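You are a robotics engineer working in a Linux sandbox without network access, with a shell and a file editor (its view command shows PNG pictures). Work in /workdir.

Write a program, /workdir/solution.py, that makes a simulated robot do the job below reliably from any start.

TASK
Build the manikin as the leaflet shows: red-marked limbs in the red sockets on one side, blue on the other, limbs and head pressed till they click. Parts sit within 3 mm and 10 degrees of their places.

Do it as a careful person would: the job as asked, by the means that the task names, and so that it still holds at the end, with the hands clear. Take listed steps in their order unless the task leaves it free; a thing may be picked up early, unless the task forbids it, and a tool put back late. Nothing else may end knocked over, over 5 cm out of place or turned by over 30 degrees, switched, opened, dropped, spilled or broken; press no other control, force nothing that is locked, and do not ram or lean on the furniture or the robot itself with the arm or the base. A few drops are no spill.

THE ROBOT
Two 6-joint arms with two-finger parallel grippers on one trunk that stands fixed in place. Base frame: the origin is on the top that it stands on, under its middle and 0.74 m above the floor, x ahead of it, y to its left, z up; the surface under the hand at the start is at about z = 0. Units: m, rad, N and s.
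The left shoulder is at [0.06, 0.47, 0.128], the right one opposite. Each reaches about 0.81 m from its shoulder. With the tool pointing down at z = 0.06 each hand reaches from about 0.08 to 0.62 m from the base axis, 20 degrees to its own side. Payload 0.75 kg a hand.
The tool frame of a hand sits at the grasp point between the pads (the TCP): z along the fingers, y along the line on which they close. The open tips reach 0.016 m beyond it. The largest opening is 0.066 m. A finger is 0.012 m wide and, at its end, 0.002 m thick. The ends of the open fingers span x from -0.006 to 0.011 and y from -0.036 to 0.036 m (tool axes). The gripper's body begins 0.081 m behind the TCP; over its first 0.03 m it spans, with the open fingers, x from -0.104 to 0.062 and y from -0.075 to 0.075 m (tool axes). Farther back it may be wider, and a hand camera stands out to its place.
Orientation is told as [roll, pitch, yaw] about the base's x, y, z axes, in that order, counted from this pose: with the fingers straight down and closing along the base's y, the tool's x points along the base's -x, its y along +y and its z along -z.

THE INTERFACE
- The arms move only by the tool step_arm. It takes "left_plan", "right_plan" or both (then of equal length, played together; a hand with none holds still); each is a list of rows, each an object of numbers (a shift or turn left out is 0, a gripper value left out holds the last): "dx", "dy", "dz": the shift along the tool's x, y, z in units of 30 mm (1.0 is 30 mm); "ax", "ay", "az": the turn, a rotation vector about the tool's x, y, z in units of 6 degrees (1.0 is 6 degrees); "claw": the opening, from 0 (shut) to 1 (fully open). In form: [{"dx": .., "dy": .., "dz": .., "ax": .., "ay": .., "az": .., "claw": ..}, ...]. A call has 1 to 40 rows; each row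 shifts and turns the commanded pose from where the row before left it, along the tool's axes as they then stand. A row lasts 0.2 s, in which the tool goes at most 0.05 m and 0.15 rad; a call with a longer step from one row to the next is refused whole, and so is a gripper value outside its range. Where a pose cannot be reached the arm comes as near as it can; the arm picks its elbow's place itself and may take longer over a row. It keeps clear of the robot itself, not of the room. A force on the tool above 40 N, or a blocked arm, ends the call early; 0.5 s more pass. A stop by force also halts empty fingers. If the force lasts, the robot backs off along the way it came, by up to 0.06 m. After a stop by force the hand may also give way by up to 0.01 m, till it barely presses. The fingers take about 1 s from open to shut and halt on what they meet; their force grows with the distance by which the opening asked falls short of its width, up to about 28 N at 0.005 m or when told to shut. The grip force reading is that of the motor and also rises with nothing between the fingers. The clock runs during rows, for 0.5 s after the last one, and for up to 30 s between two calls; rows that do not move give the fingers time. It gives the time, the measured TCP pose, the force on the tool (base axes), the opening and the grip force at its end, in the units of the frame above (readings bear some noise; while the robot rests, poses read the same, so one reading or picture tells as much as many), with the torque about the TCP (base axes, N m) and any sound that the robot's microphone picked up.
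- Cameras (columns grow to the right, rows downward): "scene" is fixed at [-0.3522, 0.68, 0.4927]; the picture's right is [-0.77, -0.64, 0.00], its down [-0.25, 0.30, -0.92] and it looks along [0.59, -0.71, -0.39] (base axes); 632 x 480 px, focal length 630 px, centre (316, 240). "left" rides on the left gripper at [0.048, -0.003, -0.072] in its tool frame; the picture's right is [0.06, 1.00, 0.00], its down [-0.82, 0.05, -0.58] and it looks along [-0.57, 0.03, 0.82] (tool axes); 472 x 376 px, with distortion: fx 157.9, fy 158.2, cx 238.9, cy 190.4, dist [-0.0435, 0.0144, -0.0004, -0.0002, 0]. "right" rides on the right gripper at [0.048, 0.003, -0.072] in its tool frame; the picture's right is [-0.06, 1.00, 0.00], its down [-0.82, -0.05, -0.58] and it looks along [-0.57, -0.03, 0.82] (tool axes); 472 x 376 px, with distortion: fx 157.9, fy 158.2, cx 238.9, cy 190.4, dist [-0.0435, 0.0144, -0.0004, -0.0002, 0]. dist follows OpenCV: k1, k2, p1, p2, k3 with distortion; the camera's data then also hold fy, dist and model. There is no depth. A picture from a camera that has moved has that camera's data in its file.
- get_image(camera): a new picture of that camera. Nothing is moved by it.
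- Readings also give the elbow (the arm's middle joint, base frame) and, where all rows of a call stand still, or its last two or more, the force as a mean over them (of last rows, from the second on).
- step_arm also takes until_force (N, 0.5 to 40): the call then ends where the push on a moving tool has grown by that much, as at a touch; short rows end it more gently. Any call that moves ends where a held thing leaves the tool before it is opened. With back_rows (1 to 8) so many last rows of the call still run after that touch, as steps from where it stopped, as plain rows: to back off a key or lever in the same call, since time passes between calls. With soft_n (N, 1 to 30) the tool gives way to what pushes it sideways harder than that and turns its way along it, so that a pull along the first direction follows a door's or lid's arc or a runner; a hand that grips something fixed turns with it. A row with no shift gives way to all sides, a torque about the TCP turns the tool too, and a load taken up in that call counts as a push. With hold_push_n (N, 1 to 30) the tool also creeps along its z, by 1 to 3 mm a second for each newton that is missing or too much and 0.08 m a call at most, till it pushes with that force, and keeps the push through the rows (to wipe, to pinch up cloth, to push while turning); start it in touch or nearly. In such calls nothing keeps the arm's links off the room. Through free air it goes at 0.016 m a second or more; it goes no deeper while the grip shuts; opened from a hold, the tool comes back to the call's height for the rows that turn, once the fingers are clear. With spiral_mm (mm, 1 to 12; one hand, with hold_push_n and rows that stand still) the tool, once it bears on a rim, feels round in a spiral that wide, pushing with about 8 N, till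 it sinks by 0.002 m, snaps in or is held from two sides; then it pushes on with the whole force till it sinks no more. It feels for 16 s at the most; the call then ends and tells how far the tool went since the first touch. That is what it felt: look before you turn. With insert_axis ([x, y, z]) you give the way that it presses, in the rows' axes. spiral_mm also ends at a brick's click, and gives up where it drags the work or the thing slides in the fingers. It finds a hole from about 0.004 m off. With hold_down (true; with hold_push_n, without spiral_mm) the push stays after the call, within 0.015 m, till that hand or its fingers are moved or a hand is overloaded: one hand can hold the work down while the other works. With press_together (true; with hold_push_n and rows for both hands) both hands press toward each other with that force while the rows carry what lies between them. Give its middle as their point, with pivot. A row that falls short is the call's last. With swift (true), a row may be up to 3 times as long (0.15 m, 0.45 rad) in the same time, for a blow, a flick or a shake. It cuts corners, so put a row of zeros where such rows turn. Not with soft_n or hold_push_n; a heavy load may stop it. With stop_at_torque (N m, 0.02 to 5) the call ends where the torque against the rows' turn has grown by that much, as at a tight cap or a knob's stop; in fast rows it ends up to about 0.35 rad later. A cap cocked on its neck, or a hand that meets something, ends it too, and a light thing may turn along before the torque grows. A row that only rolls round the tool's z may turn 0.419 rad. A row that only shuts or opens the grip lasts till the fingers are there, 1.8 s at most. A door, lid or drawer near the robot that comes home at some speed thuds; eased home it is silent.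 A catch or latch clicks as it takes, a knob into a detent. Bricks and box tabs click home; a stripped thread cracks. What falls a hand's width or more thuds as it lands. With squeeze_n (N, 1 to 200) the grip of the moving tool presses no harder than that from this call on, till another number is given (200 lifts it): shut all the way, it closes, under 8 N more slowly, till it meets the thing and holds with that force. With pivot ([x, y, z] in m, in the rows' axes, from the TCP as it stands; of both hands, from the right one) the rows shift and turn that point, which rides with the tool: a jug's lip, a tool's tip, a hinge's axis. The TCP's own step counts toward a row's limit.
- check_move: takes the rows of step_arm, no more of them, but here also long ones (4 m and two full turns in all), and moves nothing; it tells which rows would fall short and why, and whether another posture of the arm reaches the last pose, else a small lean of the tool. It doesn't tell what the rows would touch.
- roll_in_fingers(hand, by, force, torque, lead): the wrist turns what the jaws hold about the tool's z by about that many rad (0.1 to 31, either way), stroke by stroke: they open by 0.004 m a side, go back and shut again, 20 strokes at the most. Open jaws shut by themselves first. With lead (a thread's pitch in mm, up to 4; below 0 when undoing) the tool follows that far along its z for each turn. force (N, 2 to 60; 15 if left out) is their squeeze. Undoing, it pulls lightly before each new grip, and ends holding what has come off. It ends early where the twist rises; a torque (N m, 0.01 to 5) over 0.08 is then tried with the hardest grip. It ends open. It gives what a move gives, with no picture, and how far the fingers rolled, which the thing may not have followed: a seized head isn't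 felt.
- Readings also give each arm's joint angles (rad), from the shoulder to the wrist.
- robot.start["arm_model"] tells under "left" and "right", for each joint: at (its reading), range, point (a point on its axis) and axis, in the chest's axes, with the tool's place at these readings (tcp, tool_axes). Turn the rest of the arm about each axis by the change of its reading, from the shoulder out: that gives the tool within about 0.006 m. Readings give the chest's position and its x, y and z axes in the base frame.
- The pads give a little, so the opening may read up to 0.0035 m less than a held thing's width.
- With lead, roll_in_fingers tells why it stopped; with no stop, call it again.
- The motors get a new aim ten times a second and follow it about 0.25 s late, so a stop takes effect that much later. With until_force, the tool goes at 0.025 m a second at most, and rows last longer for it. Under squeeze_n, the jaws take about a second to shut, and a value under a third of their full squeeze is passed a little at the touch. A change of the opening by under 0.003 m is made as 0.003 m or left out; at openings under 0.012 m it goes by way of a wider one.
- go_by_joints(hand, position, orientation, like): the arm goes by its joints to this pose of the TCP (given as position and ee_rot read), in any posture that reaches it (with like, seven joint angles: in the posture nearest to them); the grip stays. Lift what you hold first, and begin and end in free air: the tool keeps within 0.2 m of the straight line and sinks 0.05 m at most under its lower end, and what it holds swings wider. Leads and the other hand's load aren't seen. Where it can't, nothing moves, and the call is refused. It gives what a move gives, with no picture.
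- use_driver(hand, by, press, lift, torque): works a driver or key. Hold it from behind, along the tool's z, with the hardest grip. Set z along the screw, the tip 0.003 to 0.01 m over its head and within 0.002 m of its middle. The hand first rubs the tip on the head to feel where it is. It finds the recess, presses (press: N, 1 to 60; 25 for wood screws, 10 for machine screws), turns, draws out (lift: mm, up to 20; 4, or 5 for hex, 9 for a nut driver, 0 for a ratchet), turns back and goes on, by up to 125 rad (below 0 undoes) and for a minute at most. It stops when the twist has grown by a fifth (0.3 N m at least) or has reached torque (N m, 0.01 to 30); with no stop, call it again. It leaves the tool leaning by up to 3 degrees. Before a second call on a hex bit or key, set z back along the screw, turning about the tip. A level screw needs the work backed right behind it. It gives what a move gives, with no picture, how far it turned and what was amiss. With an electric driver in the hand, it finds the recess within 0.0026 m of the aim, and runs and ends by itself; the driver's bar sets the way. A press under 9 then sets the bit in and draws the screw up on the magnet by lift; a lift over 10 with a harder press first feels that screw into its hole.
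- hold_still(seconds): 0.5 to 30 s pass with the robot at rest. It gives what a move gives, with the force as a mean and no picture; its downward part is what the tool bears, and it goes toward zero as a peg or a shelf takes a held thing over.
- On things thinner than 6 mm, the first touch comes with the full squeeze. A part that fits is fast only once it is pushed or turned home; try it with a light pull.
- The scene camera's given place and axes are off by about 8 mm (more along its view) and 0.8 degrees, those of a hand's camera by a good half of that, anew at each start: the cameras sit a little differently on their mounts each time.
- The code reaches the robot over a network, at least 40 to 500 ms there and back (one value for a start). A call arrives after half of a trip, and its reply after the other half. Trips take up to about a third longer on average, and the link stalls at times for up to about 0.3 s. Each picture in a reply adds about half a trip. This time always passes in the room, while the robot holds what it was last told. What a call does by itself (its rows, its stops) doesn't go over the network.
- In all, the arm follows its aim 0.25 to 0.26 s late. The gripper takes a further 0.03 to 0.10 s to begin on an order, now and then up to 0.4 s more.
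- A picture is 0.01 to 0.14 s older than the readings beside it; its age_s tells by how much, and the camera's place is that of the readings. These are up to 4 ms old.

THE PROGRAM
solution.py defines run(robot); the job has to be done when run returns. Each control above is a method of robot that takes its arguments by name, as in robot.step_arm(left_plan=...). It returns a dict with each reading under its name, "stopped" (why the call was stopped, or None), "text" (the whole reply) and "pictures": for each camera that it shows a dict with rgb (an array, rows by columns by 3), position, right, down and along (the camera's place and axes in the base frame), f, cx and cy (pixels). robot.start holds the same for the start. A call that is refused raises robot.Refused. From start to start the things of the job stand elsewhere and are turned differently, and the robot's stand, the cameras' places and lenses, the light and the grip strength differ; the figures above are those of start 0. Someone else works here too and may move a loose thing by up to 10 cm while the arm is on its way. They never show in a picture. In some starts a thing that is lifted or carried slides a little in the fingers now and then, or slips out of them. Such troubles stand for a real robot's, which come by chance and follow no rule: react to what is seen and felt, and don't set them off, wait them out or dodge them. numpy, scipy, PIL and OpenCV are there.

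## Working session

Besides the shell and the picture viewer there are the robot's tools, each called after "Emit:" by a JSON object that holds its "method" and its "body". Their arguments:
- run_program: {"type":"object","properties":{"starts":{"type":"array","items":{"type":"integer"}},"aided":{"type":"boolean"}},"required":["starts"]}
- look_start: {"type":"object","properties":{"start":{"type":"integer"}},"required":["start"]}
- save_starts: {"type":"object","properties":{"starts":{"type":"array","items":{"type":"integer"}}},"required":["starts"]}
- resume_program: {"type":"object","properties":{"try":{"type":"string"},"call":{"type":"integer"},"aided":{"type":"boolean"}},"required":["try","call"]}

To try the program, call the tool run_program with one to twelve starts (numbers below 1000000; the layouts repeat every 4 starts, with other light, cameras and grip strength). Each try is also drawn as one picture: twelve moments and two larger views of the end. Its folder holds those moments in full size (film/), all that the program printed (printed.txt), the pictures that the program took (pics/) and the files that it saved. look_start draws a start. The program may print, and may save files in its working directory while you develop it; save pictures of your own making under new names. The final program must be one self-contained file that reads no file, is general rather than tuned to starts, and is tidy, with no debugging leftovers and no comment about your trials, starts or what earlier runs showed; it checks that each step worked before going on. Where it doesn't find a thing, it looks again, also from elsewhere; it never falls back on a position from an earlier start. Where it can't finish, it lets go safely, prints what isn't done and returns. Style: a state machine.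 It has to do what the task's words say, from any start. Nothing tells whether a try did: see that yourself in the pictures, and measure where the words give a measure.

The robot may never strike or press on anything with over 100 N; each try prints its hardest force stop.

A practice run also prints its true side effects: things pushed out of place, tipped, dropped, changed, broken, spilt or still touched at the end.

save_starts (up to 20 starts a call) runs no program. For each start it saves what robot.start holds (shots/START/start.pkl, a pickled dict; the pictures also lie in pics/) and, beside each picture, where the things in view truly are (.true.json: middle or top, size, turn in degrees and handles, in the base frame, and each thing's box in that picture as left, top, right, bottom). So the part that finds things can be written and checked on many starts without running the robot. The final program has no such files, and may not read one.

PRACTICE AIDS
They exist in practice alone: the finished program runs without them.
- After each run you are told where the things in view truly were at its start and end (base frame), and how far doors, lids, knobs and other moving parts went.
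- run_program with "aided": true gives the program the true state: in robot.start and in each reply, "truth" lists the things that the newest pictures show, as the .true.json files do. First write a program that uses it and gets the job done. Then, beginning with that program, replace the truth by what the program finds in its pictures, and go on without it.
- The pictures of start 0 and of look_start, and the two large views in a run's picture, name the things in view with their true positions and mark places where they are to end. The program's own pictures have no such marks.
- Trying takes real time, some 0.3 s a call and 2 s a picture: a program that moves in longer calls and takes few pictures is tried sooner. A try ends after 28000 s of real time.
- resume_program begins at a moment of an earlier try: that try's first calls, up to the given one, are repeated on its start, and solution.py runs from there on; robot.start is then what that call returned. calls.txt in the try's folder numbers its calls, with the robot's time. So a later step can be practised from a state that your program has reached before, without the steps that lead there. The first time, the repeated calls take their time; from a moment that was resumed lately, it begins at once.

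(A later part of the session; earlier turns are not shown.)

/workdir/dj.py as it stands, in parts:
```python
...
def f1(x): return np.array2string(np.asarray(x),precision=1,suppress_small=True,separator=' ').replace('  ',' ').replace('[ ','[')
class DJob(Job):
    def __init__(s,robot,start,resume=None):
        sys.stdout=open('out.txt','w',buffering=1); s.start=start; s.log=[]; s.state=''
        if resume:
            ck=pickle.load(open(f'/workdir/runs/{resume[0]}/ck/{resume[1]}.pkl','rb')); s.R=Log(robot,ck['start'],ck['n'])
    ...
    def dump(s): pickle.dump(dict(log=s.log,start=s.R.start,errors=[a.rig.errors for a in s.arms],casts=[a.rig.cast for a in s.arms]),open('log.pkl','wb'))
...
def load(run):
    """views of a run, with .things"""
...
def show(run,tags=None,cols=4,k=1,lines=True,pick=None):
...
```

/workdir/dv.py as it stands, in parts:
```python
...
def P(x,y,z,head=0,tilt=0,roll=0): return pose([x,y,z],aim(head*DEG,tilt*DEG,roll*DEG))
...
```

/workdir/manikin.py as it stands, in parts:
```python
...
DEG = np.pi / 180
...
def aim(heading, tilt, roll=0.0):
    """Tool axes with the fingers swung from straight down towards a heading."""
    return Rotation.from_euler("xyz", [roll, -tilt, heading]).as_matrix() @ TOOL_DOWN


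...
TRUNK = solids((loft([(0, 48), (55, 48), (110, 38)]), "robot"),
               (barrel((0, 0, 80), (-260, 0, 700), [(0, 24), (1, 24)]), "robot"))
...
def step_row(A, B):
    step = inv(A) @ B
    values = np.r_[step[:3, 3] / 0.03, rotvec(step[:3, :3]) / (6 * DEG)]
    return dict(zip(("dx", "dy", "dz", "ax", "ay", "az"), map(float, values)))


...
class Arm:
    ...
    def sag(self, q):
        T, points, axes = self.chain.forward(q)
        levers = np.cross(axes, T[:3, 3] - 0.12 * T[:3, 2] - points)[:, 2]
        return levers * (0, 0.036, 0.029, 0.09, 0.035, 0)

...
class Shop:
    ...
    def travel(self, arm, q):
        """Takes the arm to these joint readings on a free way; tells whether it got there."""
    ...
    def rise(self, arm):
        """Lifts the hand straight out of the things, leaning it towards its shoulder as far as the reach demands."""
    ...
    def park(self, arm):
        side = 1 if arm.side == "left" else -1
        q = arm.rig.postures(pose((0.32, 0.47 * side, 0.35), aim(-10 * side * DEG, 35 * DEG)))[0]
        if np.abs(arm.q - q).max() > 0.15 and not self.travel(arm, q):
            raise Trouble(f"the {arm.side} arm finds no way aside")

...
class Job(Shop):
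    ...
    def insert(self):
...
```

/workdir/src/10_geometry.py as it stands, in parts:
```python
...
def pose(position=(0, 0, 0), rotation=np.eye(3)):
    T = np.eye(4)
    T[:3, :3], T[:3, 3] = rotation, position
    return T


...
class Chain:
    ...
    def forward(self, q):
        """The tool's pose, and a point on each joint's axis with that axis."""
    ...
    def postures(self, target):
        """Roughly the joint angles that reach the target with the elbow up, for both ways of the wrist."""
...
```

```bash
cd /workdir && export OMP_NUM_THREADS=1 && python -c "
from dj import *
V=load('020_start7')
for t in (97,100,103,108,109,146+1,160):
    if t in V: print(t,V[t].e['side'],f1(V[t].q),f1(V[t].e['other'][0]))
show('020_start7',[97,100,103,108,109,156,161,162],4)
"; grep "reach red leg" runs/020_start7/out.txt runs/020_start3/out.txt; sed -n '/^#146 align/,/^#176/p' runs/020_start7/out.txt | grep -v "^      #" | cut -c1-200 | head -30; ls runs/020_start7/film
```

```text
97 right [1.1 0.2 2. -0.5 -0.4 0.4] [-0.1 -0.6 1.8 0.2 1.4 -0.3]
100 left [1.5 0.4 2. -1.5 1.1 2.4] [1.1 0.2 2. -0.5 -0.4 0.4]
103 left [0.7 0.3 2. -1.8 -0.9 1.1] [1.1 0.2 2. -0.5 -0.4 0.4]
108 left [0.7 0.3 2. -1.8 -0.9 1.1] [1.  0.2 2. -0.7 -0.5 0.5]
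109 right [1.  0.2 2. -0.7 -0.5 0.5] [0.7 0.3 2. -1.8 -0.9 1.1]
runs/020_start7/out.txt:#77 reach red leg t135 real163 w65.9 right h170 t68 c10 q[0.9 0.8 1.  1.4 1. -1.7]
runs/020_start3/out.txt:#77 reach red leg t133 real167 w66.1 right h170 t68 c10 q[0.9 0.8 1.  1.4 1. -1.7]
#146 align red leg t305 real308 w16.9 
    move #147 r [-1.4 1. -2.5 -0.1 -0.5 0.5] F [2.2 3.9 -6.4] w16.9 
   fit red leg 148,151,155 0.37/429 [-0.3 -0.5 0.8 0.1 0.5 0.8] vs truth [-4. -2.5 -3.5] yaw 4 tilt 0.0/1
   fit stand 148,151,155 0.27/704 [1.  1.8 1.  0. -0.  0.1] vs truth [-3.3 -1.  0.9] yaw -0 tilt 0.0/0
#155 insert red leg t333 real332 w16.9 off [1.6 -2.1 19.3 -0.  0.  1.1]
    settle 2 [-1.4 2.2 1.1 0.3 -0.2 -0.1]
    settle 4 [1.2 -1.3 -2.8 -0.1 0.3 -0.4]
   fit red leg 162,163 0.34/329 [0.3 0.8 -0.1 0.6 -0. -0.2] vs truth [-3.4 -2.2 0.3] yaw 4 tilt 0.6/1
   fit stand 162,163 0.25/455 [-0.1 -0. -0.8 -0.  0. -0. ] vs truth [-3.5 -1.1 0.1] yaw -0 tilt 0.0/0
    settle 4 [-1.2 0.9 0.2 -0. -0.3 0.4]
   fit red leg 168,169 0.36/280 [0.4 -0.1 -0.8 0.2 0.2 -1.2] vs truth [-2.6 -2.3 -0.2] yaw 3 tilt 0.3/1
   fit stand 168,169 0.23/449 [-0.2 -0.  0.  0. -0. -0.1] vs truth [-3.6 -1.1 0.2] yaw -0 tilt 0.0/0
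    settle 3 [0.4 -0.3 -0.3 0.  0.2 -0.1]
    move #173 r [1.3 0.1 3.2 0.4 -0.1 -0.3] F [0.9 1.5 5.3] w16.9 
    move #174 r [1.5 0.  4.4 0.5 -0.2 -0.1] F [-1.4 0.3 4.6] w16.9 
    move #175 r [1.1 0.  8.5 1.1 -0.  0. ] F [-2.1 -3.9 6.9] w16.9 
    move #176 r [1.2 -1.6 -6.7 -0.7 0.4 -0.1] F [-0.4 -0.3 -6.3] w16.9 
#176 insert red leg t356 real354 w16.9 off [2.5 0.9 13.2 -0.4 -0.7 -0.1]
00_0s.png
01_24s.png
02_48s.png
03_71s.png
04_95s.png
05_121s.png
06_168s.png
07_222s.png
08_280s.png
09_350s.png
10_436s.png
11_507s.png
```

View /workdir/v/m.png

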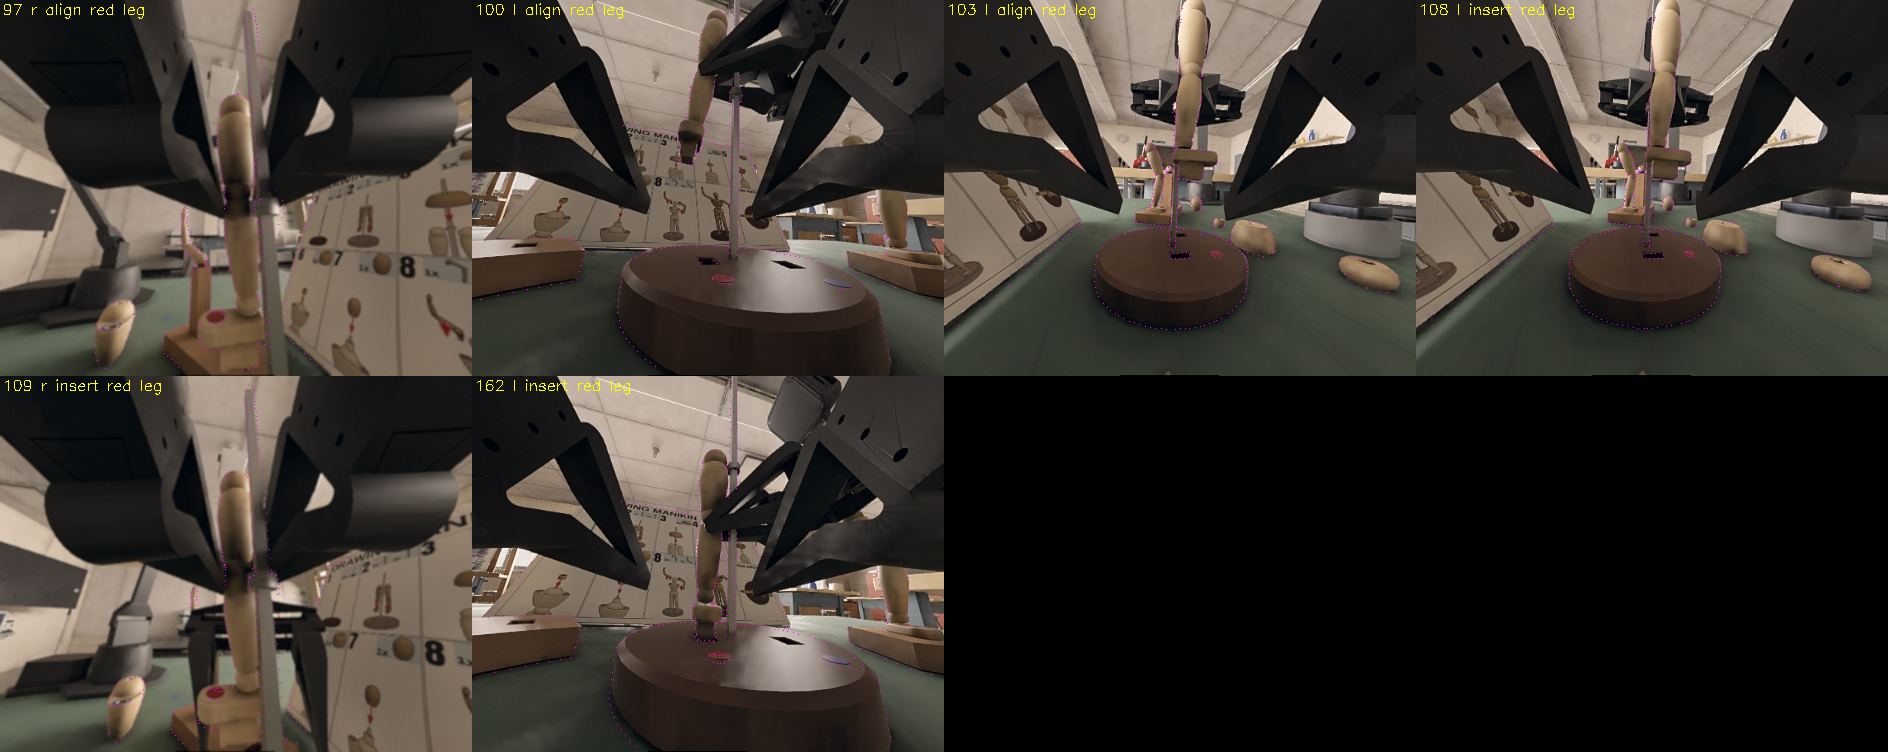

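```bash
cd /workdir && export OMP_NUM_THREADS=1 && sed -n '/^#535 reach/,$p' runs/020_start3/out.txt | grep -v "^      #\|settle" | cut -c1-170 | head -60; python -c "
from dj import *
show('020_start3',[542,546,549,552,556,559,564,565,570,573,660,664],4)
"
```

```text
#535 reach red arm t893 real873 w65.7 left h-15 t80 c4 q[-0.1 -0.2 2.9 -1.4 -1.3 0.4]
    move #539 l [2.1 1.5 -0.1 -0.2 0.2 0.7] F [1.1 1.9 4.4] w36.9 
   fit red arm 540 0.21/121 [-0.4 1.4 -1.1 -0.5 0.5 -1.5] vs truth [-3.4 -0.4 -0.7] yaw -1 tilt 1.4/2
    move #541 l [-0.3 0.  2.1 -0. -0.5 -0.2] F [-4.2 2.7 2.8] w36.9 
   fit red arm 540,542 0.26/263 [0.8 1. 0.1 0.3 0.6 1.7] vs truth [-2.9 -0.2 -0.2] yaw 1 tilt 1.2/2
#543 take red arm t916 real886 w36.9 
!!MOVED #545 red holder [0.291, 0.209, 0.053] -59.0 0 -> [0.284, 0.212, 0.053] -61.0 0
    move #545 l [-1.1 -1.1 -0. -0.1 0.3 -0.2] F [-0.1 2.2 -7.3] w19.4 
    move #548 l [0.6 -0.2 0.2 0.1 -0.4 0.1] F [0.2 1.1 -6.4] w18.2 
   fit red arm 549 0.20/187 [-0.8 -0.6 -1. -0.1 1.9 -4.7] vs truth [-5.1 7.5 -4.3] yaw 1 tilt 2.1/10
#549 carry red arm t924 real894 w18.2 
#550 align red arm t928 real897 w18.2 
    move #551 l [0.5 -0.  1.2 -0.2 0.  0.1] F [-4.9 3.3 0. ] w18.2 
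   fit red arm 552,556,560 0.20/322 [-0.  0.8 2.2 7.2 2.6 3. ] vs truth [-0.4 4. -0.4] yaw 3 tilt 7.2/11
   fit stand 552,556,560 0.26/152 [0.6 -1.  0.4 0.  0.  0. ] vs truth [-3.4 -2.5 -0.1] yaw -0 tilt 0.0/0
   fit chest 552,556,560 0.21/217 [0.6 0.5 0.1 0.6 0.5 -0.3] vs truth [-4.7 -1.6 1.1] yaw 0 tilt 0.5/0
#560 insert red arm t956 real924 w18.2 off [-0.9 -0.7 27.5 -2.8 6.2 3.4]
   fit red arm 565,566 0.15/219 [-0.3 -0. -0.6 -0. -0.5 -0.5] vs truth [-1.1 2. -0.8] yaw 3 tilt 0.7/8
   fit stand 565,566 0.25/56 [-0.4 0.3 -0.2 -0. -0.  0. ] vs truth [-3.9 -2.2 -0.3] yaw -0 tilt 0.0/0
   fit chest 565,566 0.18/142 [0. -0.1 -0.3 0.1 0.1 -0.8] vs truth [-4.6 -1.8 0.8] yaw -1 tilt 0.6/0
#566 align red arm t962 real931 w18.2 
    move #567 l [-1.1 0.1 1.2 -0.2 -0.4 -0. ] F [-0.2 1.3 -5.6] w18.2 
   fit red arm 568,571,574 0.19/331 [-0.6 0.4 0.7 0.7 -1. -0.2] vs truth [-1.4 2.2 -1.3] yaw 3 tilt 1.5/8
   fit stand 568,571,574 0.28/158 [0.8 -0.3 0.2 0.  0.  0. ] vs truth [-3.1 -2.5 -0. ] yaw -0 tilt 0.0/0
   fit chest 568,571,574 0.16/205 [-0.8 0.1 -0.3 -0.7 0.2 -1.2] vs truth [-5.3 -1.4 0.4] yaw -2 tilt 0.4/0
#574 insert red arm t978 real945 w18.2 off [0.3 -1.7 27.2 1.5 1.3 0.9]
   fit red arm 579,580 0.23/233 [0.3 0.1 -0.9 0.6 -1.7 -1.1] vs truth [-2.8 2.  0.7] yaw 2 tilt 1.3/6
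   fit stand 579,580 0.25/104 [0.1 0. -0.3 -0. -0.  0. ] vs truth [-3. -2.5 -0.4] yaw -0 tilt 0.0/0
   fit chest 579,580 0.15/159 [0.2 0.1 -0.6 0.  0.2 0. ] vs truth [-5. -1.2 -0.2] yaw -1 tilt 0.6/0
    move #587 l [-0.5 -0.7 3.9 -0.3 -0.6 0.1] F [0.9 -0.5 3.2] w18.2 
    move #588 l [-0.3 -0.9 7.3 -0.8 -0.6 0. ] F [-3.3 2.6 4.7] w18.2 
    move #589 l [1. -2. -1.3 0.3 -0. -0.2] F [0.6 -0.3 -5. ] w18.2 
#589 insert red arm t996 real975 w18.2 off [1.9 1. 21.1 -0.  0.3 -0.2]
   fit red arm 592,593 0.25/243 [-0.6 -0. -0.8 0.6 -0.5 -0.4] vs truth [-2.3 1.4 0.3] yaw 2 tilt 0.6/4
   fit stand 592,593 0.25/112 [0.2 0.  0. -0.  0.  0. ] vs truth [-2.7 -2.4 -0.3] yaw -0 tilt 0.0/0
   fit chest 592,593 0.16/156 [0.5 -0.2 -0.1 -0.  0.1 -0.8] vs truth [-4.5 -0.4 -0.3] yaw -1 tilt 0.7/0
   fit red arm 598,599 0.24/248 [0.5 0.  0.1 0.2 -0.5 -0.2] vs truth [-2.7 1.8 0.4] yaw 1 tilt 0.1/4
   fit stand 598,599 0.25/111 [0.4 0. -0. -0.  0.  0. ] vs truth [-2.3 -2.4 -0.4] yaw -0 tilt 0.0/0
   fit chest 598,599 0.17/167 [0.  0.1 -0.4 0.  0.2 -0.3] vs truth [-4.3 -0.4 -0.7] yaw -1 tilt 0.9/0
    move #603 l [1.7 0.2 3.6 -0.6 -0.1 0.5] F [-0.3 -1.  5.4] w18.2 
    move #604 l [1.2 0.6 8.1 -1.2 -0.4 0.5] F [-1.5 -1.3 6.5] w18.2 
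    move #605 l [4.1 0.4 -2.3 -0.  0.  0.8] F [1. -0.1 -5.4] w18.2 
#605 align red arm t1012 real1002 w18.2 
    move #606 l [3.5 0.7 -3.4 0.  0.  0.8] F [1.1 -0.2 -6.4] w18.2 
   fit red arm 607,610,614 0.23/304 [0.4 -0.5 2.6 0. -2.2 -0.2] vs truth [-3.4 0.9 -1.4] yaw 2 tilt 1.3/3
   fit stand 607,610,614 0.22/169 [-1.1 -0.3 0.2 0. -0.  0. ] vs truth [-4.4 -2.7 -0.2] yaw -0 tilt 0.0/0
   fit chest 607,610,614 0.19/206 [-0.8 0.4 0.7 0.1 -0.2 -3.1] vs truth [-5.3 -1.  0. ] yaw -3 tilt 0.7/0
#614 insert red arm t1031 real1022 w18.2 off [-0.8 2.9 23.  1.9 0.3 3.7]
   fit red arm 618,619 0.21/206 [-0.7 0.4 -2.2 0.9 -0.3 -1.1] vs truth [-4.3 0.4 1.7] yaw -0 tilt 1.0/1
   fit stand 618,619 0.18/54 [0.3 0.5 -0.5 -0.  0. -0. ] vs truth [-4.1 -2.2 -0.6] yaw -0 tilt 0.0/0
   fit chest 618,619 0.15/132 [0. -0.  0.6 -0.4 0.1 -1.3] vs truth [-5.2 -0.9 0.7] yaw -4 tilt 0.9/0
#619 align red arm t1035 real1027 w18.2 
    move #620 l [0.2 -0.3 -4.2 0.5 0.3 -0. ] F [8. -4.8 -2.3] w18.2 
   fit red arm 621,624,628 0.28/284 [-0.8 0.9 0.4 -0.2 -0.3 -0.5] vs truth [-4.4 -0.7 0.9] yaw -0 tilt 0.8/0
   fit stand 621,624,628 0.29/151 [1.7 -0.4 0.5 0.  0.  0. ] vs truth [-2.4 -2.5 -0.2] yaw -0 tilt 0.0/0
   fit chest 621,624,628 0.15/200 [-0.6 -0.7 0.2 -0.1 0.2 0.1] vs truth [-5.4 -1.2 -0.3] yaw -3 tilt 0.9/0
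#628 insert red arm t1054 real1046 w18.2 off [-1.2 -0.7 20.5 0.1 0.4 -0.6]
   fit red arm 631,632 0.28/229 [0.5 -0.3 -0. -0.6 0.7 0.4] vs truth [-3.7 1.5 0.8] yaw 0 tilt 2.1/1
   fit stand 631,632 0.25/105 [-0.2 0.2 -0.2 -0. -0.  0. ] vs truth [-2.6 -1.4 -0.4] yaw -0 tilt 0.0/0
   fit chest 631,632 0.15/166 [0.2 -0. -0.5 -0.  0. -0.6] vs truth [-5.2 -0.2 -0.7] yaw -3 tilt 0.9/0
```

View /workdir/v/m.png

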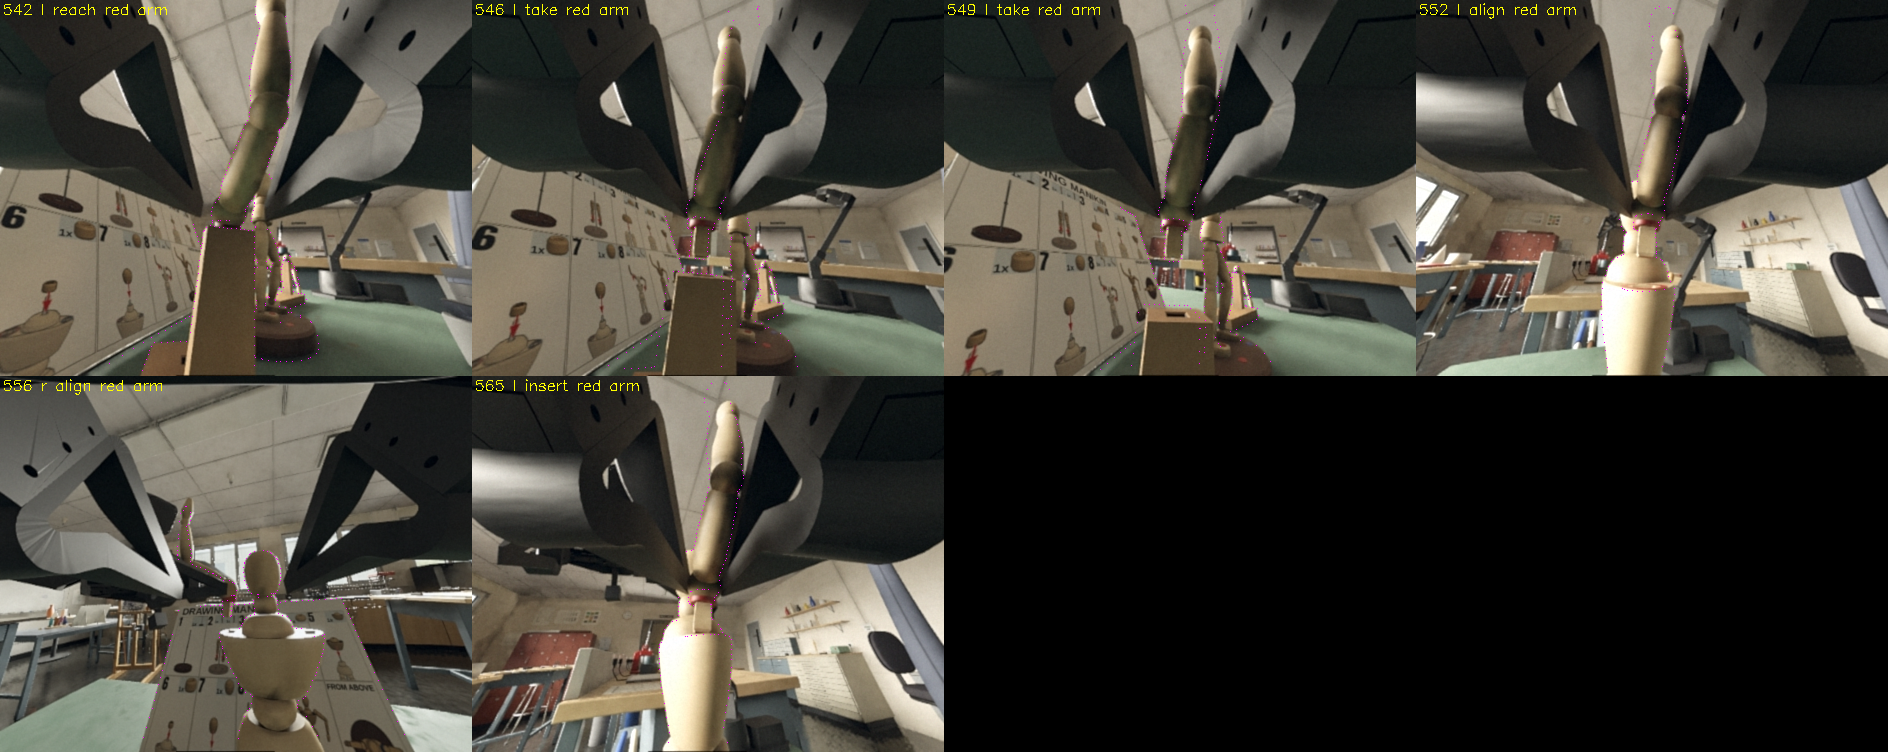

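```bash
cd /workdir && export OMP_NUM_THREADS=1 && python - <<'E'
import pickle
D=pickle.load(open('runs/020_start12/log.pkl','rb')); L=D['log']; print(len(L))
D['log']=[e for e in L if int(e['tag'])<645 or int(e['tag'])>7760]; pickle.dump(D,open('runs/020_start12/log.pkl','wb'))
E
rm -rf runs/020_start12/pics; ls runs/020_start12/ck | awk -F. '$1>645 && $1<7760 {print "runs/020_start12/ck/"$0}' | xargs rm -f; df -h /workdir | tail -1; du -sh runs; python -c "
from dj import *
show('020_start12',[132,134,140,143,558,639,7769,7776],4)
"; sed -n '/^#7763 reach/,$p' runs/020_start12/out.txt | grep -v "^      #\|settle\|fit stand" | cut -c1-150 | head -70
```

```text
2395
/dev/vda        252G  3.5G   78G   5% /
2.1G	runs
#7763 reach blue arm t14127 real10577 w36.8 right h180 t20 c5 q[0.9 -0.3 2.1 0.2 1. -0.6]
    move #7766 r [-2. -1.4 -3.1 -0.7 0.5 0.5] F [-4.1 -4.2 -2.2] w36.8 
   fit blue arm 7767 0.15/83 [-0.6 -1.1 0.  0.  0.1 -0.3] vs truth [-1.3 -0.9 -0. ] yaw -2 tilt 1.2/2
    move #7768 r [2.6 1.6 4.4 0.3 -0.7 -0. ] F [0.4 0.1 3.4] w36.8 
   fit blue arm 7767,7769 0.16/191 [0.8 -0.7 1.1 -0.1 -0. -1.4] vs truth [-1.1 -1.4 1.1] yaw -3 tilt 1.1/2
#7770 take blue arm t14152 real10591 w36.8 
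    move #7772 r [-1.1 -0.3 -2. -0.4 0.1 -0. ] F [1.1 0.6 -5.1] w19.2 
    move #7775 r [-0.5 0.4 0.2 0.1 0.1 0.2] F [0.9 0.5 -5.1] w18.4 
   fit blue arm 7776 0.21/119 [0.9 0.5 1.8 -2.3 -3.6 5.8] vs truth [4.4 -0.7 1. ] yaw 4 tilt 3.8/2
#7776 carry blue arm t14160 real10599 w18.4 
#7777 align blue arm t14165 real10603 w18.4 
    move #7778 r [1.5 0.2 -0.6 -0.  0.4 -0.2] F [2. 3.2 3.9] w18.4 
   fit blue arm 7779,7783,7788 0.35/272 [-2.4 0.3 -4.3 -1.9 3.9 -5. ] vs truth [0.8 -0.9 0.5] yaw -1 tilt 5.0/4
   fit chest 7779,7783,7788 0.18/192 [1.1 0.5 0.1 0.1 0.4 0.4] vs truth [1. -0.7 0.3] yaw 0 tilt 1.1/0
#7788 insert blue arm t14196 real10631 w18.4 off [-0.2 -3. 19.4 -3.8 -2. -5.6]
   fit blue arm 7795,7796 0.36/163 [-0.1 0.1 1.2 -0.3 -1.3 -0.9] vs truth [-1.1 -0.1 -0.4] yaw -3 tilt 1.0/2
   fit chest 7795,7796 0.15/124 [-0.2 -0.1 -0.2 -0.1 -0.1 -0.1] vs truth [0.7 -0.8 0.1] yaw 0 tilt 1.0/0
   fit blue arm 7798,7799 0.36/163 [0.  0.  0.9 -0.1 -0.5 -0.5] vs truth [-1.3 -0.2 0.6] yaw -3 tilt 0.6/3
   fit chest 7798,7799 0.15/115 [-0.2 -0.1 0.2 -0.1 -0.1 0.1] vs truth [0.5 -0.9 0.3] yaw 0 tilt 0.9/0
    move #7806 r [0.2 -0.2 2.3 -0.1 -0.2 -0.1] F [5.5 13.5 9. ] w18.4 
    move #7807 r [-0.6 -0.4 6.2 0.6 -0.4 0.2] F [5.6 11.1 9. ] w18.4 
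    move #7808 r [-1.8 -1.4 4.2 0.4 -0.4 0.5] F [-5.3 -14.5 -8.5] w18.4 
#7808 insert blue arm t14217 real10659 w18.4 off [1.2 -2.1 26.7 0.4 0.4 0.5]
   fit blue arm 7815,7816 0.40/168 [0.9 0.2 -0.3 0.9 1.  0.3] vs truth [-0.3 -0.1 -0.2] yaw -3 tilt 2.4/4
   fit chest 7815,7816 0.16/113 [-0.5 -0.1 0.2 0. -0.1 -1. ] vs truth [0.9 0. 0.5] yaw 1 tilt 0.8/0
   fit blue arm 7819,7820 0.38/156 [-0. -0.2 0.3 0.2 -0.6 -0.7] vs truth [-0.8 -0.3 -0.5] yaw -4 tilt 0.5/2
   fit chest 7819,7820 0.15/108 [0.1 0.1 -0.2 -0.  0.  0.4] vs truth [1. 0.1 0.3] yaw 2 tilt 0.8/0
#7820 align blue arm t14226 real10670 w18.4 
    move #7821 r [0.8 -0.7 0.  0.1 0.2 -0.3] F [-5. -12.8 -7.8] w18.4 
   fit blue arm 7822,7825,7829 0.33/277 [-0.1 0.5 -0.3 0.3 0.8 0.6] vs truth [-1. -0.9 -0. ] yaw -2 tilt 1.8/3
   fit chest 7822,7825,7829 0.19/198 [1.5 0.3 -0.5 0.3 -0.1 0.6] vs truth [1.6 0. 0.1] yaw 2 tilt 0.9/0
#7829 insert blue arm t14247 real10690 w18.4 off [-0.1 -1.3 24.9 -1.  0. -0.3]
   fit blue arm 7836,7837 0.22/148 [-0. -0.6 -0.5 -0.1 -0.7 -0.5] vs truth [-0.4 -0.3 -1. ] yaw -3 tilt 0.2/2
   fit chest 7836,7837 0.19/101 [0.4 0.3 -0.3 0.1 0. -0.4] vs truth [1.9 0.2 -0.3] yaw 1 tilt 1.0/0
   fit blue arm 7842,7843 0.23/158 [-0.2 0.3 0.6 0.4 -1. -1.2] vs truth [-0.6 -1.1 -1.4] yaw -5 tilt 1.5/3
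   fit chest 7842,7843 0.21/94 [-0.2 0.1 -0.1 0.1 -0.2 -0.8] vs truth [1.6 0.3 -0.4] yaw 1 tilt 1.0/0
    move #7846 r [0.7 0.  2.2 0.4 -0.2 -0.4] F [4.6 10.4 11.1] w18.4 
    move #7847 r [0.6 -0.3 5.9 0.8 -0.5 0. ] F [2. 7. 9.4] w18.4 
    move #7848 r [1.5 -0.8 -1.1 -0.2 -0.4 -0. ] F [-4.4 -13.9 -8.7] w18.4 
#7848 align blue arm t14266 real10713 w18.4 
    move #7849 r [1.5 -0.8 0.2 0. -0.5 0. ] F [-4.8 -14.3 -7.6] w18.4 
   fit blue arm 7850,7853,7857 0.30/282 [0.3 0.3 0.1 1.1 0.4 0.3] vs truth [-1.2 -1.1 -0.4] yaw -4 tilt 2.1/4
   fit chest 7850,7853,7857 0.18/193 [0.6 0.1 0.  0.3 -0.4 1. ] vs truth [1.  0.2 -0.4] yaw -0 tilt 1.2/0
#7857 insert blue arm t14288 real10733 w18.4 off [-0.1 1.1 25. -0.4 0.8 -0.7]
   fit blue arm 7862,7863 0.36/155 [-0.5 0.2 0.  0.4 0.1 0.2] vs truth [-0.5 -0.2 -0.4] yaw -4 tilt 1.6/4
   fit chest 7862,7863 0.15/110 [-0.2 -0.1 -0.3 -0.1 -0. -0. ] vs truth [0.8 0.2 -0.7] yaw -0 tilt 1.1/0
#7863 align blue arm t14292 real10742 w18.4 
    move #7864 r [0.2 -1.2 4.5 0.6 -0.1 -0.1] F [-4.6 -15.2 -8.3] w18.4 
   fit blue arm 7865,7868,7872 0.30/297 [-1.1 0.3 0.3 0.2 0.1 0.8] vs truth [-1.4 -1.6 -0.3] yaw -3 tilt 2.0/4
   fit chest 7865,7868,7872 0.19/191 [-0.2 0.1 0.2 0.2 -0.1 -0.6] vs truth [0.7 0.2 -0.5] yaw -1 tilt 1.4/0
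#7872 insert blue arm t14313 real10761 w18.4 off [-0. -0.2 29.3 -0.1 0.7 1.3]
   fit blue arm 7878,7879 0.24/158 [0.4 -0.7 -0.3 0.2 -0.4 -1.3] vs truth [-1.2 -0.4 -1.1] yaw -4 tilt 2.4/4
   fit chest 7878,7879 0.24/96 [0.3 0.2 -0.1 0.  0.1 0.1] vs truth [1. -0.6 -0.7] yaw -1 tilt 1.4/0
    move #7886 r [1.  0.4 2.1 0.6 -0.1 -0.2] F [4.9 13.5 10.3] w18.4 
    move #7887 r [0.9 -0.  6.5 1.1 -0.3 -0.3] F [3.9 10.8 12.2] w18.4 
    move #7888 r [2.1 -0.2 -0.7 0.2 0. -0.1] F [-3.8 -14.8 -9.1] w18.4 
#7888 insert blue arm t14331 real10788 w18.4 off [-0.5 2. 21.8 -0.  0.2 -0.1]
   fit blue arm 7895,7896 0.22/162 [0.8 0.6 0.4 2.4 -0.2 -1.1] vs truth [-2. -2.2 -0.4] yaw -5 tilt 4.3/8
   fit chest 7895,7896 0.26/95 [-0.2 0. -0.  0. -0.1 -0.4] vs truth [1.8 -0.5 -0.7] yaw -1 tilt 1.4/0
   fit blue arm 7901,7902 0.23/147 [0.1 0.2 -0.2 1.6 -0.6 -0.2] vs truth [-1.1 -0.8 -1.3] yaw -6 tilt 3.3/5
   fit chest 7901,7902 0.25/89 [0.1 0.1 -0.  0.1 -0.  0.1] vs truth [1.8 -0.5 -0.7] yaw -1 tilt 1.5/0
    move #7907 r [1.1 -0.5 1.7 0.2 -0.1 -0.3] F [5.1 14.5 11.2] w18.4 
    move #7908 r [0.2 -1.5 5.5 0.6 -0.1 -0.2] F [3.6 11.1 11.7] w18.4 
    move #7909 r [0.4 -3.1 7.8 0.7 -0.2 -0.2] F [3.2 10.2 12. ] w18.4 
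#7909 press blue arm t14352 real10816 w18.4 off [2.6 0.6 12.5 0.2 0.7 -0.2]
    lean #7910 4 [2.5 -5.2 2.6 -0.1 0.2 -0.6] F [2.4 5.2 13.9] M [-0.24, 0.17, -0.02] w18.4
    lean #7911 7 [4.1 -6. -5.4 -1.4 0.2 -0.8] F [-0.3 -1.8 8.3] M [-0.08, 0.18, 0.0] w18.4
#7911 release blue arm t14354 real10823 w18.4 off [9.3 5. -5.4 0. -0.7 -0.9]
    lean #7912 0 [0. -2.5 -0.9 -0.6 0.1 -0. ] F [4.6 11.2 7.7] M [-0.15, 0.21, 0.12] w18.0
    move #7914 r [1.8 -2.2 1.4 0.2 -0.1 -0.2] F [-6.6 -13.8 -9.7] w24.0 
```

View /workdir/v/m.png

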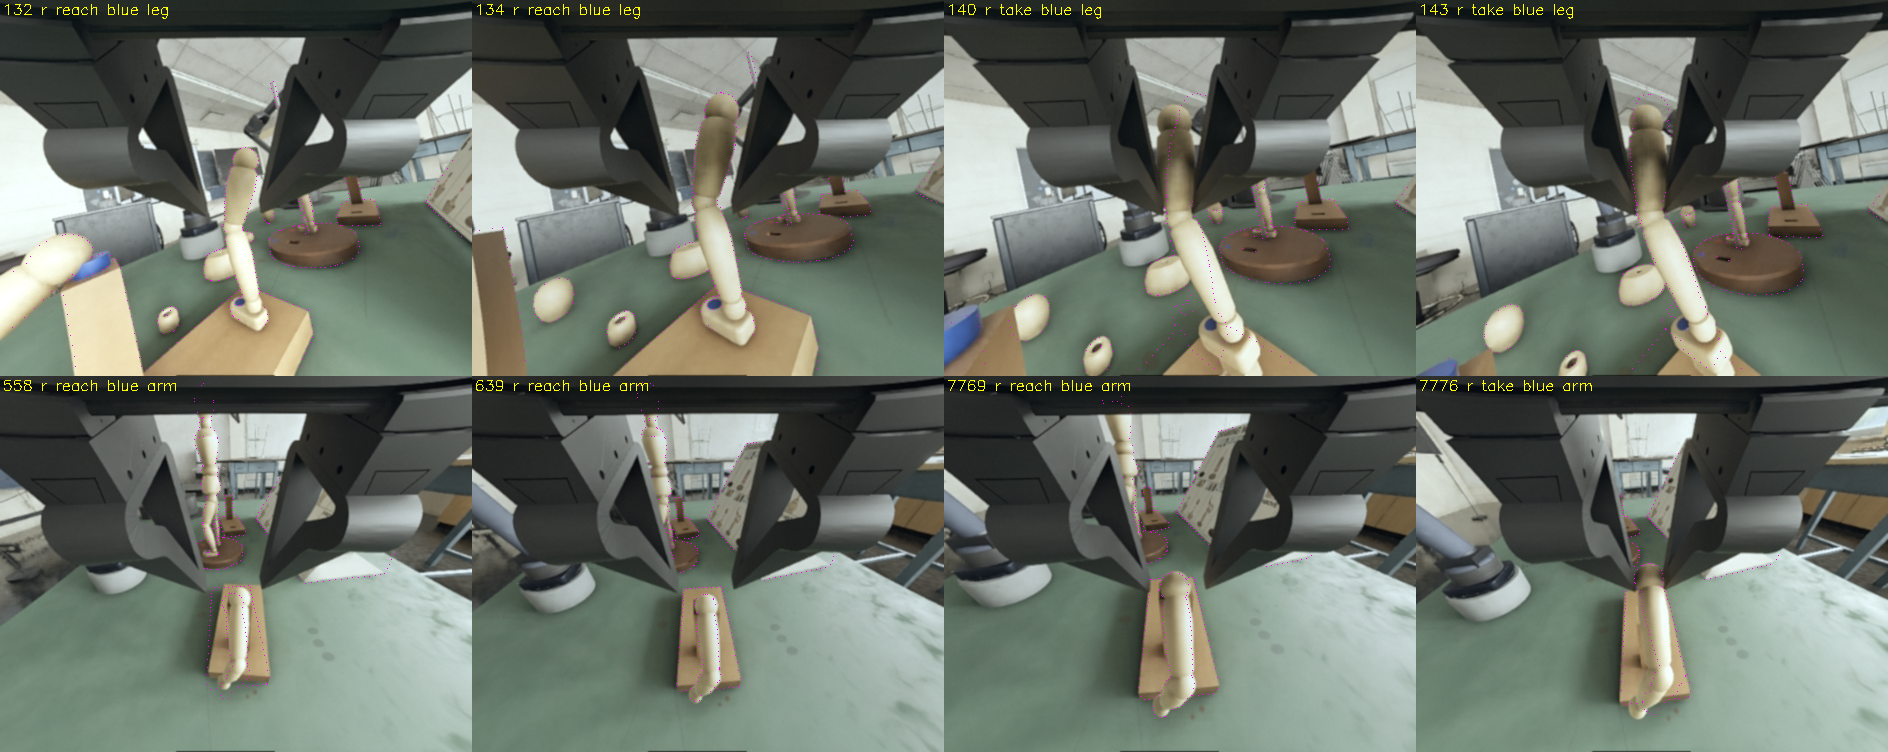

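```bash
cd /workdir && export OMP_NUM_THREADS=1
cat sv.py tf.py dv.py | head -90; cat build.py ed.py
```

```text
from dj import *
STARTS=[2,6,0,1,15,12,7,9,10,11]
def survey(s,run='019'):
    V=list(load(f'{run}_start{s}').values())[:24]; rigs=[V[0].rig,V[-1].rig]; f=f'/workdir/runs/{run}_start{s}/cal.pkl'
    if not os.path.exists(f):
        for r in rigs: r.correct(np.zeros(18))
        for v in V: v.place()
        t=time.time(); pts=calibrate(V,rigs); print(s,pts,'%.1fs'%(time.time()-t)); pickle.dump(([r.errors for r in rigs],pts),open(f,'wb'))
    E,pts=pickle.load(open(f,'rb'))
    for r,e in zip(rigs,E): r.correct(e)
    for v in V: v.place()
    return V,rigs,pts
from sv import *
from col import world4
for s in STARTS[int(sys.argv[1])::2]:
    V,rigs,pts=survey(s); W=world4(s)
    for r in rigs: r.cast=measure_cast([v for v in V if v.rig is r])
    class R: start=pickle.load(open(f'shots/{s}/start.pkl','rb'))
    j=Job(R); t=time.time(); m=j.locate(V)
    print(s,m,'%.0fs'%(time.time()-t),*['%s %.2f %.0f/%.0f|'%(n[:3],f.score,norm(gap(f.pose,W[n].pose)[:3])*1e3,0 if YAWS.get(n)==[0] else norm(gap(f.pose,W[n].pose)[3:])/DEG) for n,f in j.fits.items()])
# dev helpers on top of manikin.py
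from manikin import *
import pickle,sys,time,json,os
np.set_printoptions(precision=2,suppress=True,linewidth=200)
def P(x,y,z,head=0,tilt=0,roll=0): return pose([x,y,z],aim(head*DEG,tilt*DEG,roll*DEG))
def mm(g): return np.asarray(g)*np.r_[[1000]*3,[1/DEG]*3][:len(g)]
def news(r): return [l for l in r['text'].split('\n') if not l.startswith(('left_','right_','time','chest','left joints allow','right joints allow'))]
class Dev:
    def __init__(s,robot,start):
        sys.stdout=open('out.txt','w',buffering=1)
        st=pickle.load(open(f'/workdir/shots/{start}/start.pkl','rb')); now=robot.start
        class R:
            def __getattr__(_,k): return st if k=='start' else getattr(robot,k)
        s.robot=robot; s.arms={k:Arm(R(),k) for k in SIDES}; s.log=[]
        cal=pickle.load(open(f'/workdir/cal{start}.pkl','rb'))
        for k,a in s.arms.items():
            a.rig.errors=cal[k][0]
            if k+'_joint angles' in now: a.read(now)
        s.l,s.r=s.arms['left'],s.arms['right']
    def say(s,a,tag,T=None):
        print(tag,a.side[0],'t',a.reply['time'],'at',a.tool[:3,3]*1000,'' if T is None else mm(gap(a.tool,T)),'F',a.force,'w',a.opening,a.reply[a.side+'_grasp_force'],a.reply['stopped'] or '',*news(a.reply))
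    def go(s,a,*Ts,step=.03,tag='go',**kw):
        for T in Ts:
            p=a.line(T,step=step)
            if p is None: print('NO IK',T[:3,3]); return False
            ok=a.follow(p,**kw)
            if not ok: break
        s.say(a,tag,T); return ok
    def snap(s,a,tag):
        g=s.robot.get_image(camera=a.side); o=[b for b in s.arms.values() if b is not a][0]
        s.log.append(dict(cam=a.side,tag=tag,pic=g['pictures'][a.side],r={k:v for k,v in a.reply.items() if k not in('pictures','arm_model')},truth=g.get('truth'),other=(o.q,o.opening)))
        pickle.dump(s.log,open('log.pkl','wb')); return g
def sim(start,side,Ts):
    import dev
    st=pickle.load(open(f'/workdir/shots/{start}/start.pkl','rb'))
    class R: start=st
    a=Arm(R,side); ch=dev.Chain(st,side); tr=dev.truth(start)
    for i,T in enumerate(Ts):
        p=a.line(T)
        if p is None: print(i,'NO IK'); continue
        a.q=p[-1]; print(i,T[:3,3],'%.3f %s'%min(dev.clearance(dev.spheres(ch,q),tr) for q in p),a.q,'minq5 %.2f'%min(abs(q[4]) for q in p))
def eye_at(eye,target,roll=0,down=15):
    """tool pose whose camera is at eye, target 'down' degrees off the tool z towards the camera axis"""
    d=np.array(target,float)-eye; R=aim(bearing(d),np.arctan2(norm(d[:2]),-d[2])-down*DEG,roll*DEG)
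    return pose(np.array(eye)-R@[0.048,0,-0.072],R)
NAMES={'manikin stand':'stand','manikin pelvis':'pelvis','manikin waist ball':'waist','manikin chest':'chest','manikin neck':'neck','manikin head':'head','straight manikin leg':'red leg','bent manikin leg':'blue leg','raised manikin arm':'red arm','hanging manikin arm':'blue arm'}
def leaflet(c,yaw): return Thing('leaflet',solids((cuboid((-210,210),(-97,97),[0])+cuboid((-210,210),(50,60),[265]),'paper')),flat_pose(c[0],c[1],0,yaw),0.012)
def world(s):
    import dev
    tr=dev.truth(s); fp=lambda n:flat_pose(*tr[n]['centre'][:2],0,tr[n]['yaw']*DEG)
    W={a:fp(b) for a,b in(('stand','stand'),('pelvis','pelvis'),('waist','waist ball'),('neck','neck'),('head','head'),('chest','chest'),('red holder','limb holderL'),('blue holder','limb holderR'))}
    F=pickle.load(open('/workdir/shape2.pkl','rb'))[1]
    for a,b,h,hh in(('red leg','straight leg','red holder','limb holderL'),('red arm','raised arm','red holder','limb holderL'),('blue leg','bent leg','blue holder','limb holderR'),('blue arm','hanging arm','blue holder','limb holderR')): W[a]=shifted(W[h]@inv(F[h])@F[a],UP*F[h][2,3])
    W={n:Thing(n,SHAPES[n],T) for n,T in W.items()}
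    W['leaflet']=leaflet(tr['leaflet']['centre'],tr['leaflet']['yaw']*DEG); W['trunk']=Thing('trunk',TRUNK,pose(),.012)
    return W
class Exp(Dev):
    """experiments with the true world"""
    def __init__(s,robot,start):
        super().__init__(robot,start); s.W=world(start); s.held={}
        F=pickle.load(open('/workdir/shape2.pkl','rb'))[1]
        if start==2: s.W['stand'].pose=flat_pose(*F['stand'][:2,3],0,-96.5*DEG)
    def other(s,a): return s.r if a is s.l else s.l
    def obstacles(s,a,skip=()):
        o=s.other(a); L=[t for n,t in s.W.items() if n not in skip and n not in [h.name for h in s.held.values()]]+arm_things(o.rig,o.q,o.opening)
        if o.side in s.held: L.append(s.held[o.side].at(o.tool@s.held[o.side].pose))
        return L
    def room(s,a): return Room(a.rig,s.obstacles(a)).having(a.opening,s.held.get(a.side))
    def travel(s,a,q,tag='travel'):
        c=s.room(a).route(a.q,q)
import glob,sys
txt=''.join(open(f).read() for f in sorted(glob.glob('/workdir/src/*.py')))
open('/workdir/manikin.py','w').write(txt)
if len(sys.argv)>1: open('/workdir/solution.py','w').write(txt)
def sub(f,a,b):
    f='/workdir/src/'+f if not f.startswith('/') else f
    t=open(f).read(); assert t.count(a)==1,(f,a,t.count(a)); open(f,'w').write(t.replace(a,b))
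def between(f,a,b,new):
    """replace from marker a up to (not including) marker b"""
    f='/workdir/src/'+f if not f.startswith('/') else f
    t=open(f).read(); i=t.index(a); j=t.index(b,i+1) if b else len(t); open(f,'w').write(t[:i]+new+t[j:])
```

```bash
cd /workdir && cat > solution.py <<'E'
import sys; sys.path.insert(0,'/workdir')
from dj import *
def run(robot):
    j=DJob(robot,None); out=[]
    for a in j.arms: j.rise(a)
    for a in j.arms: j.park(a)
    rng=np.random.default_rng(int(abs(robot.start['left_position'][0])*1e4))
    for a,m in zip(j.arms,(1,-1)):
        j.travel(a,a.rig.postures(P(.25,m*.12,.35,-40*m,20))[0])
        n=0
        while n<130:
            az=m*rng.uniform(-50,110)*DEG; z=rng.choice([.02,.02,.04,.08,.14]); head=az+np.pi+rng.uniform(-130,130)*DEG; tilt=rng.uniform(0,70)*DEG
            Ts=[pose((r*np.cos(az),r*np.sin(az),z),aim(head,tilt)) for r in np.arange(.2,.03,-.005)]
            Q=[a.rig.postures(T) for T in Ts]
            if not all(Q): continue
            q=min(Q[0],key=lambda q:abs(q[3]))
            if abs(q[4])<.3 or q[4]*a.q[4]<0: continue
            n+=1; T0=a.chain.forward(a.goal+a.sag(a.goal)+a.lag)[0]
            way=[T0]+[a.chain.forward(a.q+s*(q-a.q))[0] for s in (.25,.5,.75)]+Ts
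            r=robot.check_move(**{a.side+'_plan':[step_row(x,y) for x,y in zip(way,way[1:])]})
            out.append((a.side,Ts,r['text'])); 
            if n<4: print(r['text'],list(r))
        j.park(a)
    pickle.dump((robot.start,out),open('probe.pkl','wb'))
E
```

```text
(no output)
```

Emit:
{"method": "run_program", "body": {"starts": [1]}}

```text
start 1: the program ran to its end; ended at 57 s after 268 calls; force stops 0; side effects: none; picture: runs/021_start1/film.png
truly, at the start (base frame, m): manikin stand middle [0.299, 0.053, 0.149], turned -72.0 degrees; manikin pelvis middle [0.15, 0.027, 0.016], turned -83.0 degrees; manikin chest middle [0.039, 0.165, 0.029], turned -53.0 degrees; manikin neck middle [0.131, -0.047, 0.008], turned -103.0 degrees; straight manikin leg middle [0.332, 0.247, 0.084], turned -69.0 degrees; bent manikin leg middle [0.338, -0.088, 0.084], turned -121.0 degrees; raised manikin arm middle [0.293, 0.356, 0.15], turned -69.0 degrees; hanging manikin arm middle [0.267, -0.188, 0.07], turned -121.0 degrees; manikin head middle [0.048, -0.128, 0.02], turned -117.0 degrees; limb holder middle [0.306, -0.135, 0.053], turned -121.0 degrees; leaflet middle [0.532, 0.031, 0.133], turned -88.0 degrees; limb holder middle [0.318, 0.29, 0.053], turned -69.0 degrees
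truly, at the end (base frame, m): manikin stand middle [0.299, 0.053, 0.149], turned -72.0 degrees; manikin pelvis middle [0.15, 0.027, 0.016], turned -83.0 degrees; manikin chest middle [0.039, 0.165, 0.029], turned -53.0 degrees; manikin neck middle [0.131, -0.047, 0.008], turned -103.0 degrees; straight manikin leg middle [0.332, 0.247, 0.084], turned -69.0 degrees; bent manikin leg middle [0.338, -0.088, 0.084], turned -121.0 degrees; raised manikin arm middle [0.293, 0.356, 0.15], turned -69.0 degrees; hanging manikin arm middle [0.267, -0.188, 0.07], turned -121.0 degrees; manikin head middle [0.048, -0.128, 0.02], turned -117.0 degrees; limb holder middle [0.318, 0.29, 0.053], turned -69.0 degrees
```

```bash
cd /workdir && cut -c1-700 runs/021_start1/out.txt | head -20
```

```text
every row is in reach ['stopped', 'text', 'every row is in reach', 'pictures']
left hand would fall short: row 26, 27, 28, 29, 30, 31, 32, 33, 34, 35, 36, 37 (row 26: the arm would meet the robot's body; short by 0.005 m and 0.0 rad; no clear posture reaches the last pose from here) ['stopped', 'text', 'left hand would fall short', 'pictures']
left hand would fall short: row 29, 30, 31, 32, 33, 34, 35, 36, 37 (row 29: the arm would meet the robot's body; short by 0.006 m and 0.0 rad; no clear posture reaches the last pose from here) ['stopped', 'text', 'left hand would fall short', 'pictures']
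right hand would fall short: row 31, 32, 33, 34, 35, 36, 37 (row 31: the arm would meet the robot's body; short by 0.003 m and 0.0 rad; no clear posture reaches the last pose from here) ['stopped', 'text', 'right hand would fall short', 'pictures']
right hand would fall short: row 25, 26, 27, 28, 29, 30, 31, 32, 33, 34, 35, 36, 37 (row 25: the arm would meet the robot's body; short by 0.007 m and 0.0 rad; no clear posture reaches the last pose from here) ['stopped', 'text', 'right hand would fall short', 'pictures']
right hand would fall short: row 32, 33, 34, 35, 36, 37 (row 32: the arm would meet the robot's body; short by 0.003 m and 0.0 rad; no clear posture reaches the last pose from here) ['stopped', 'text', 'right hand would fall short', 'pictures']
```

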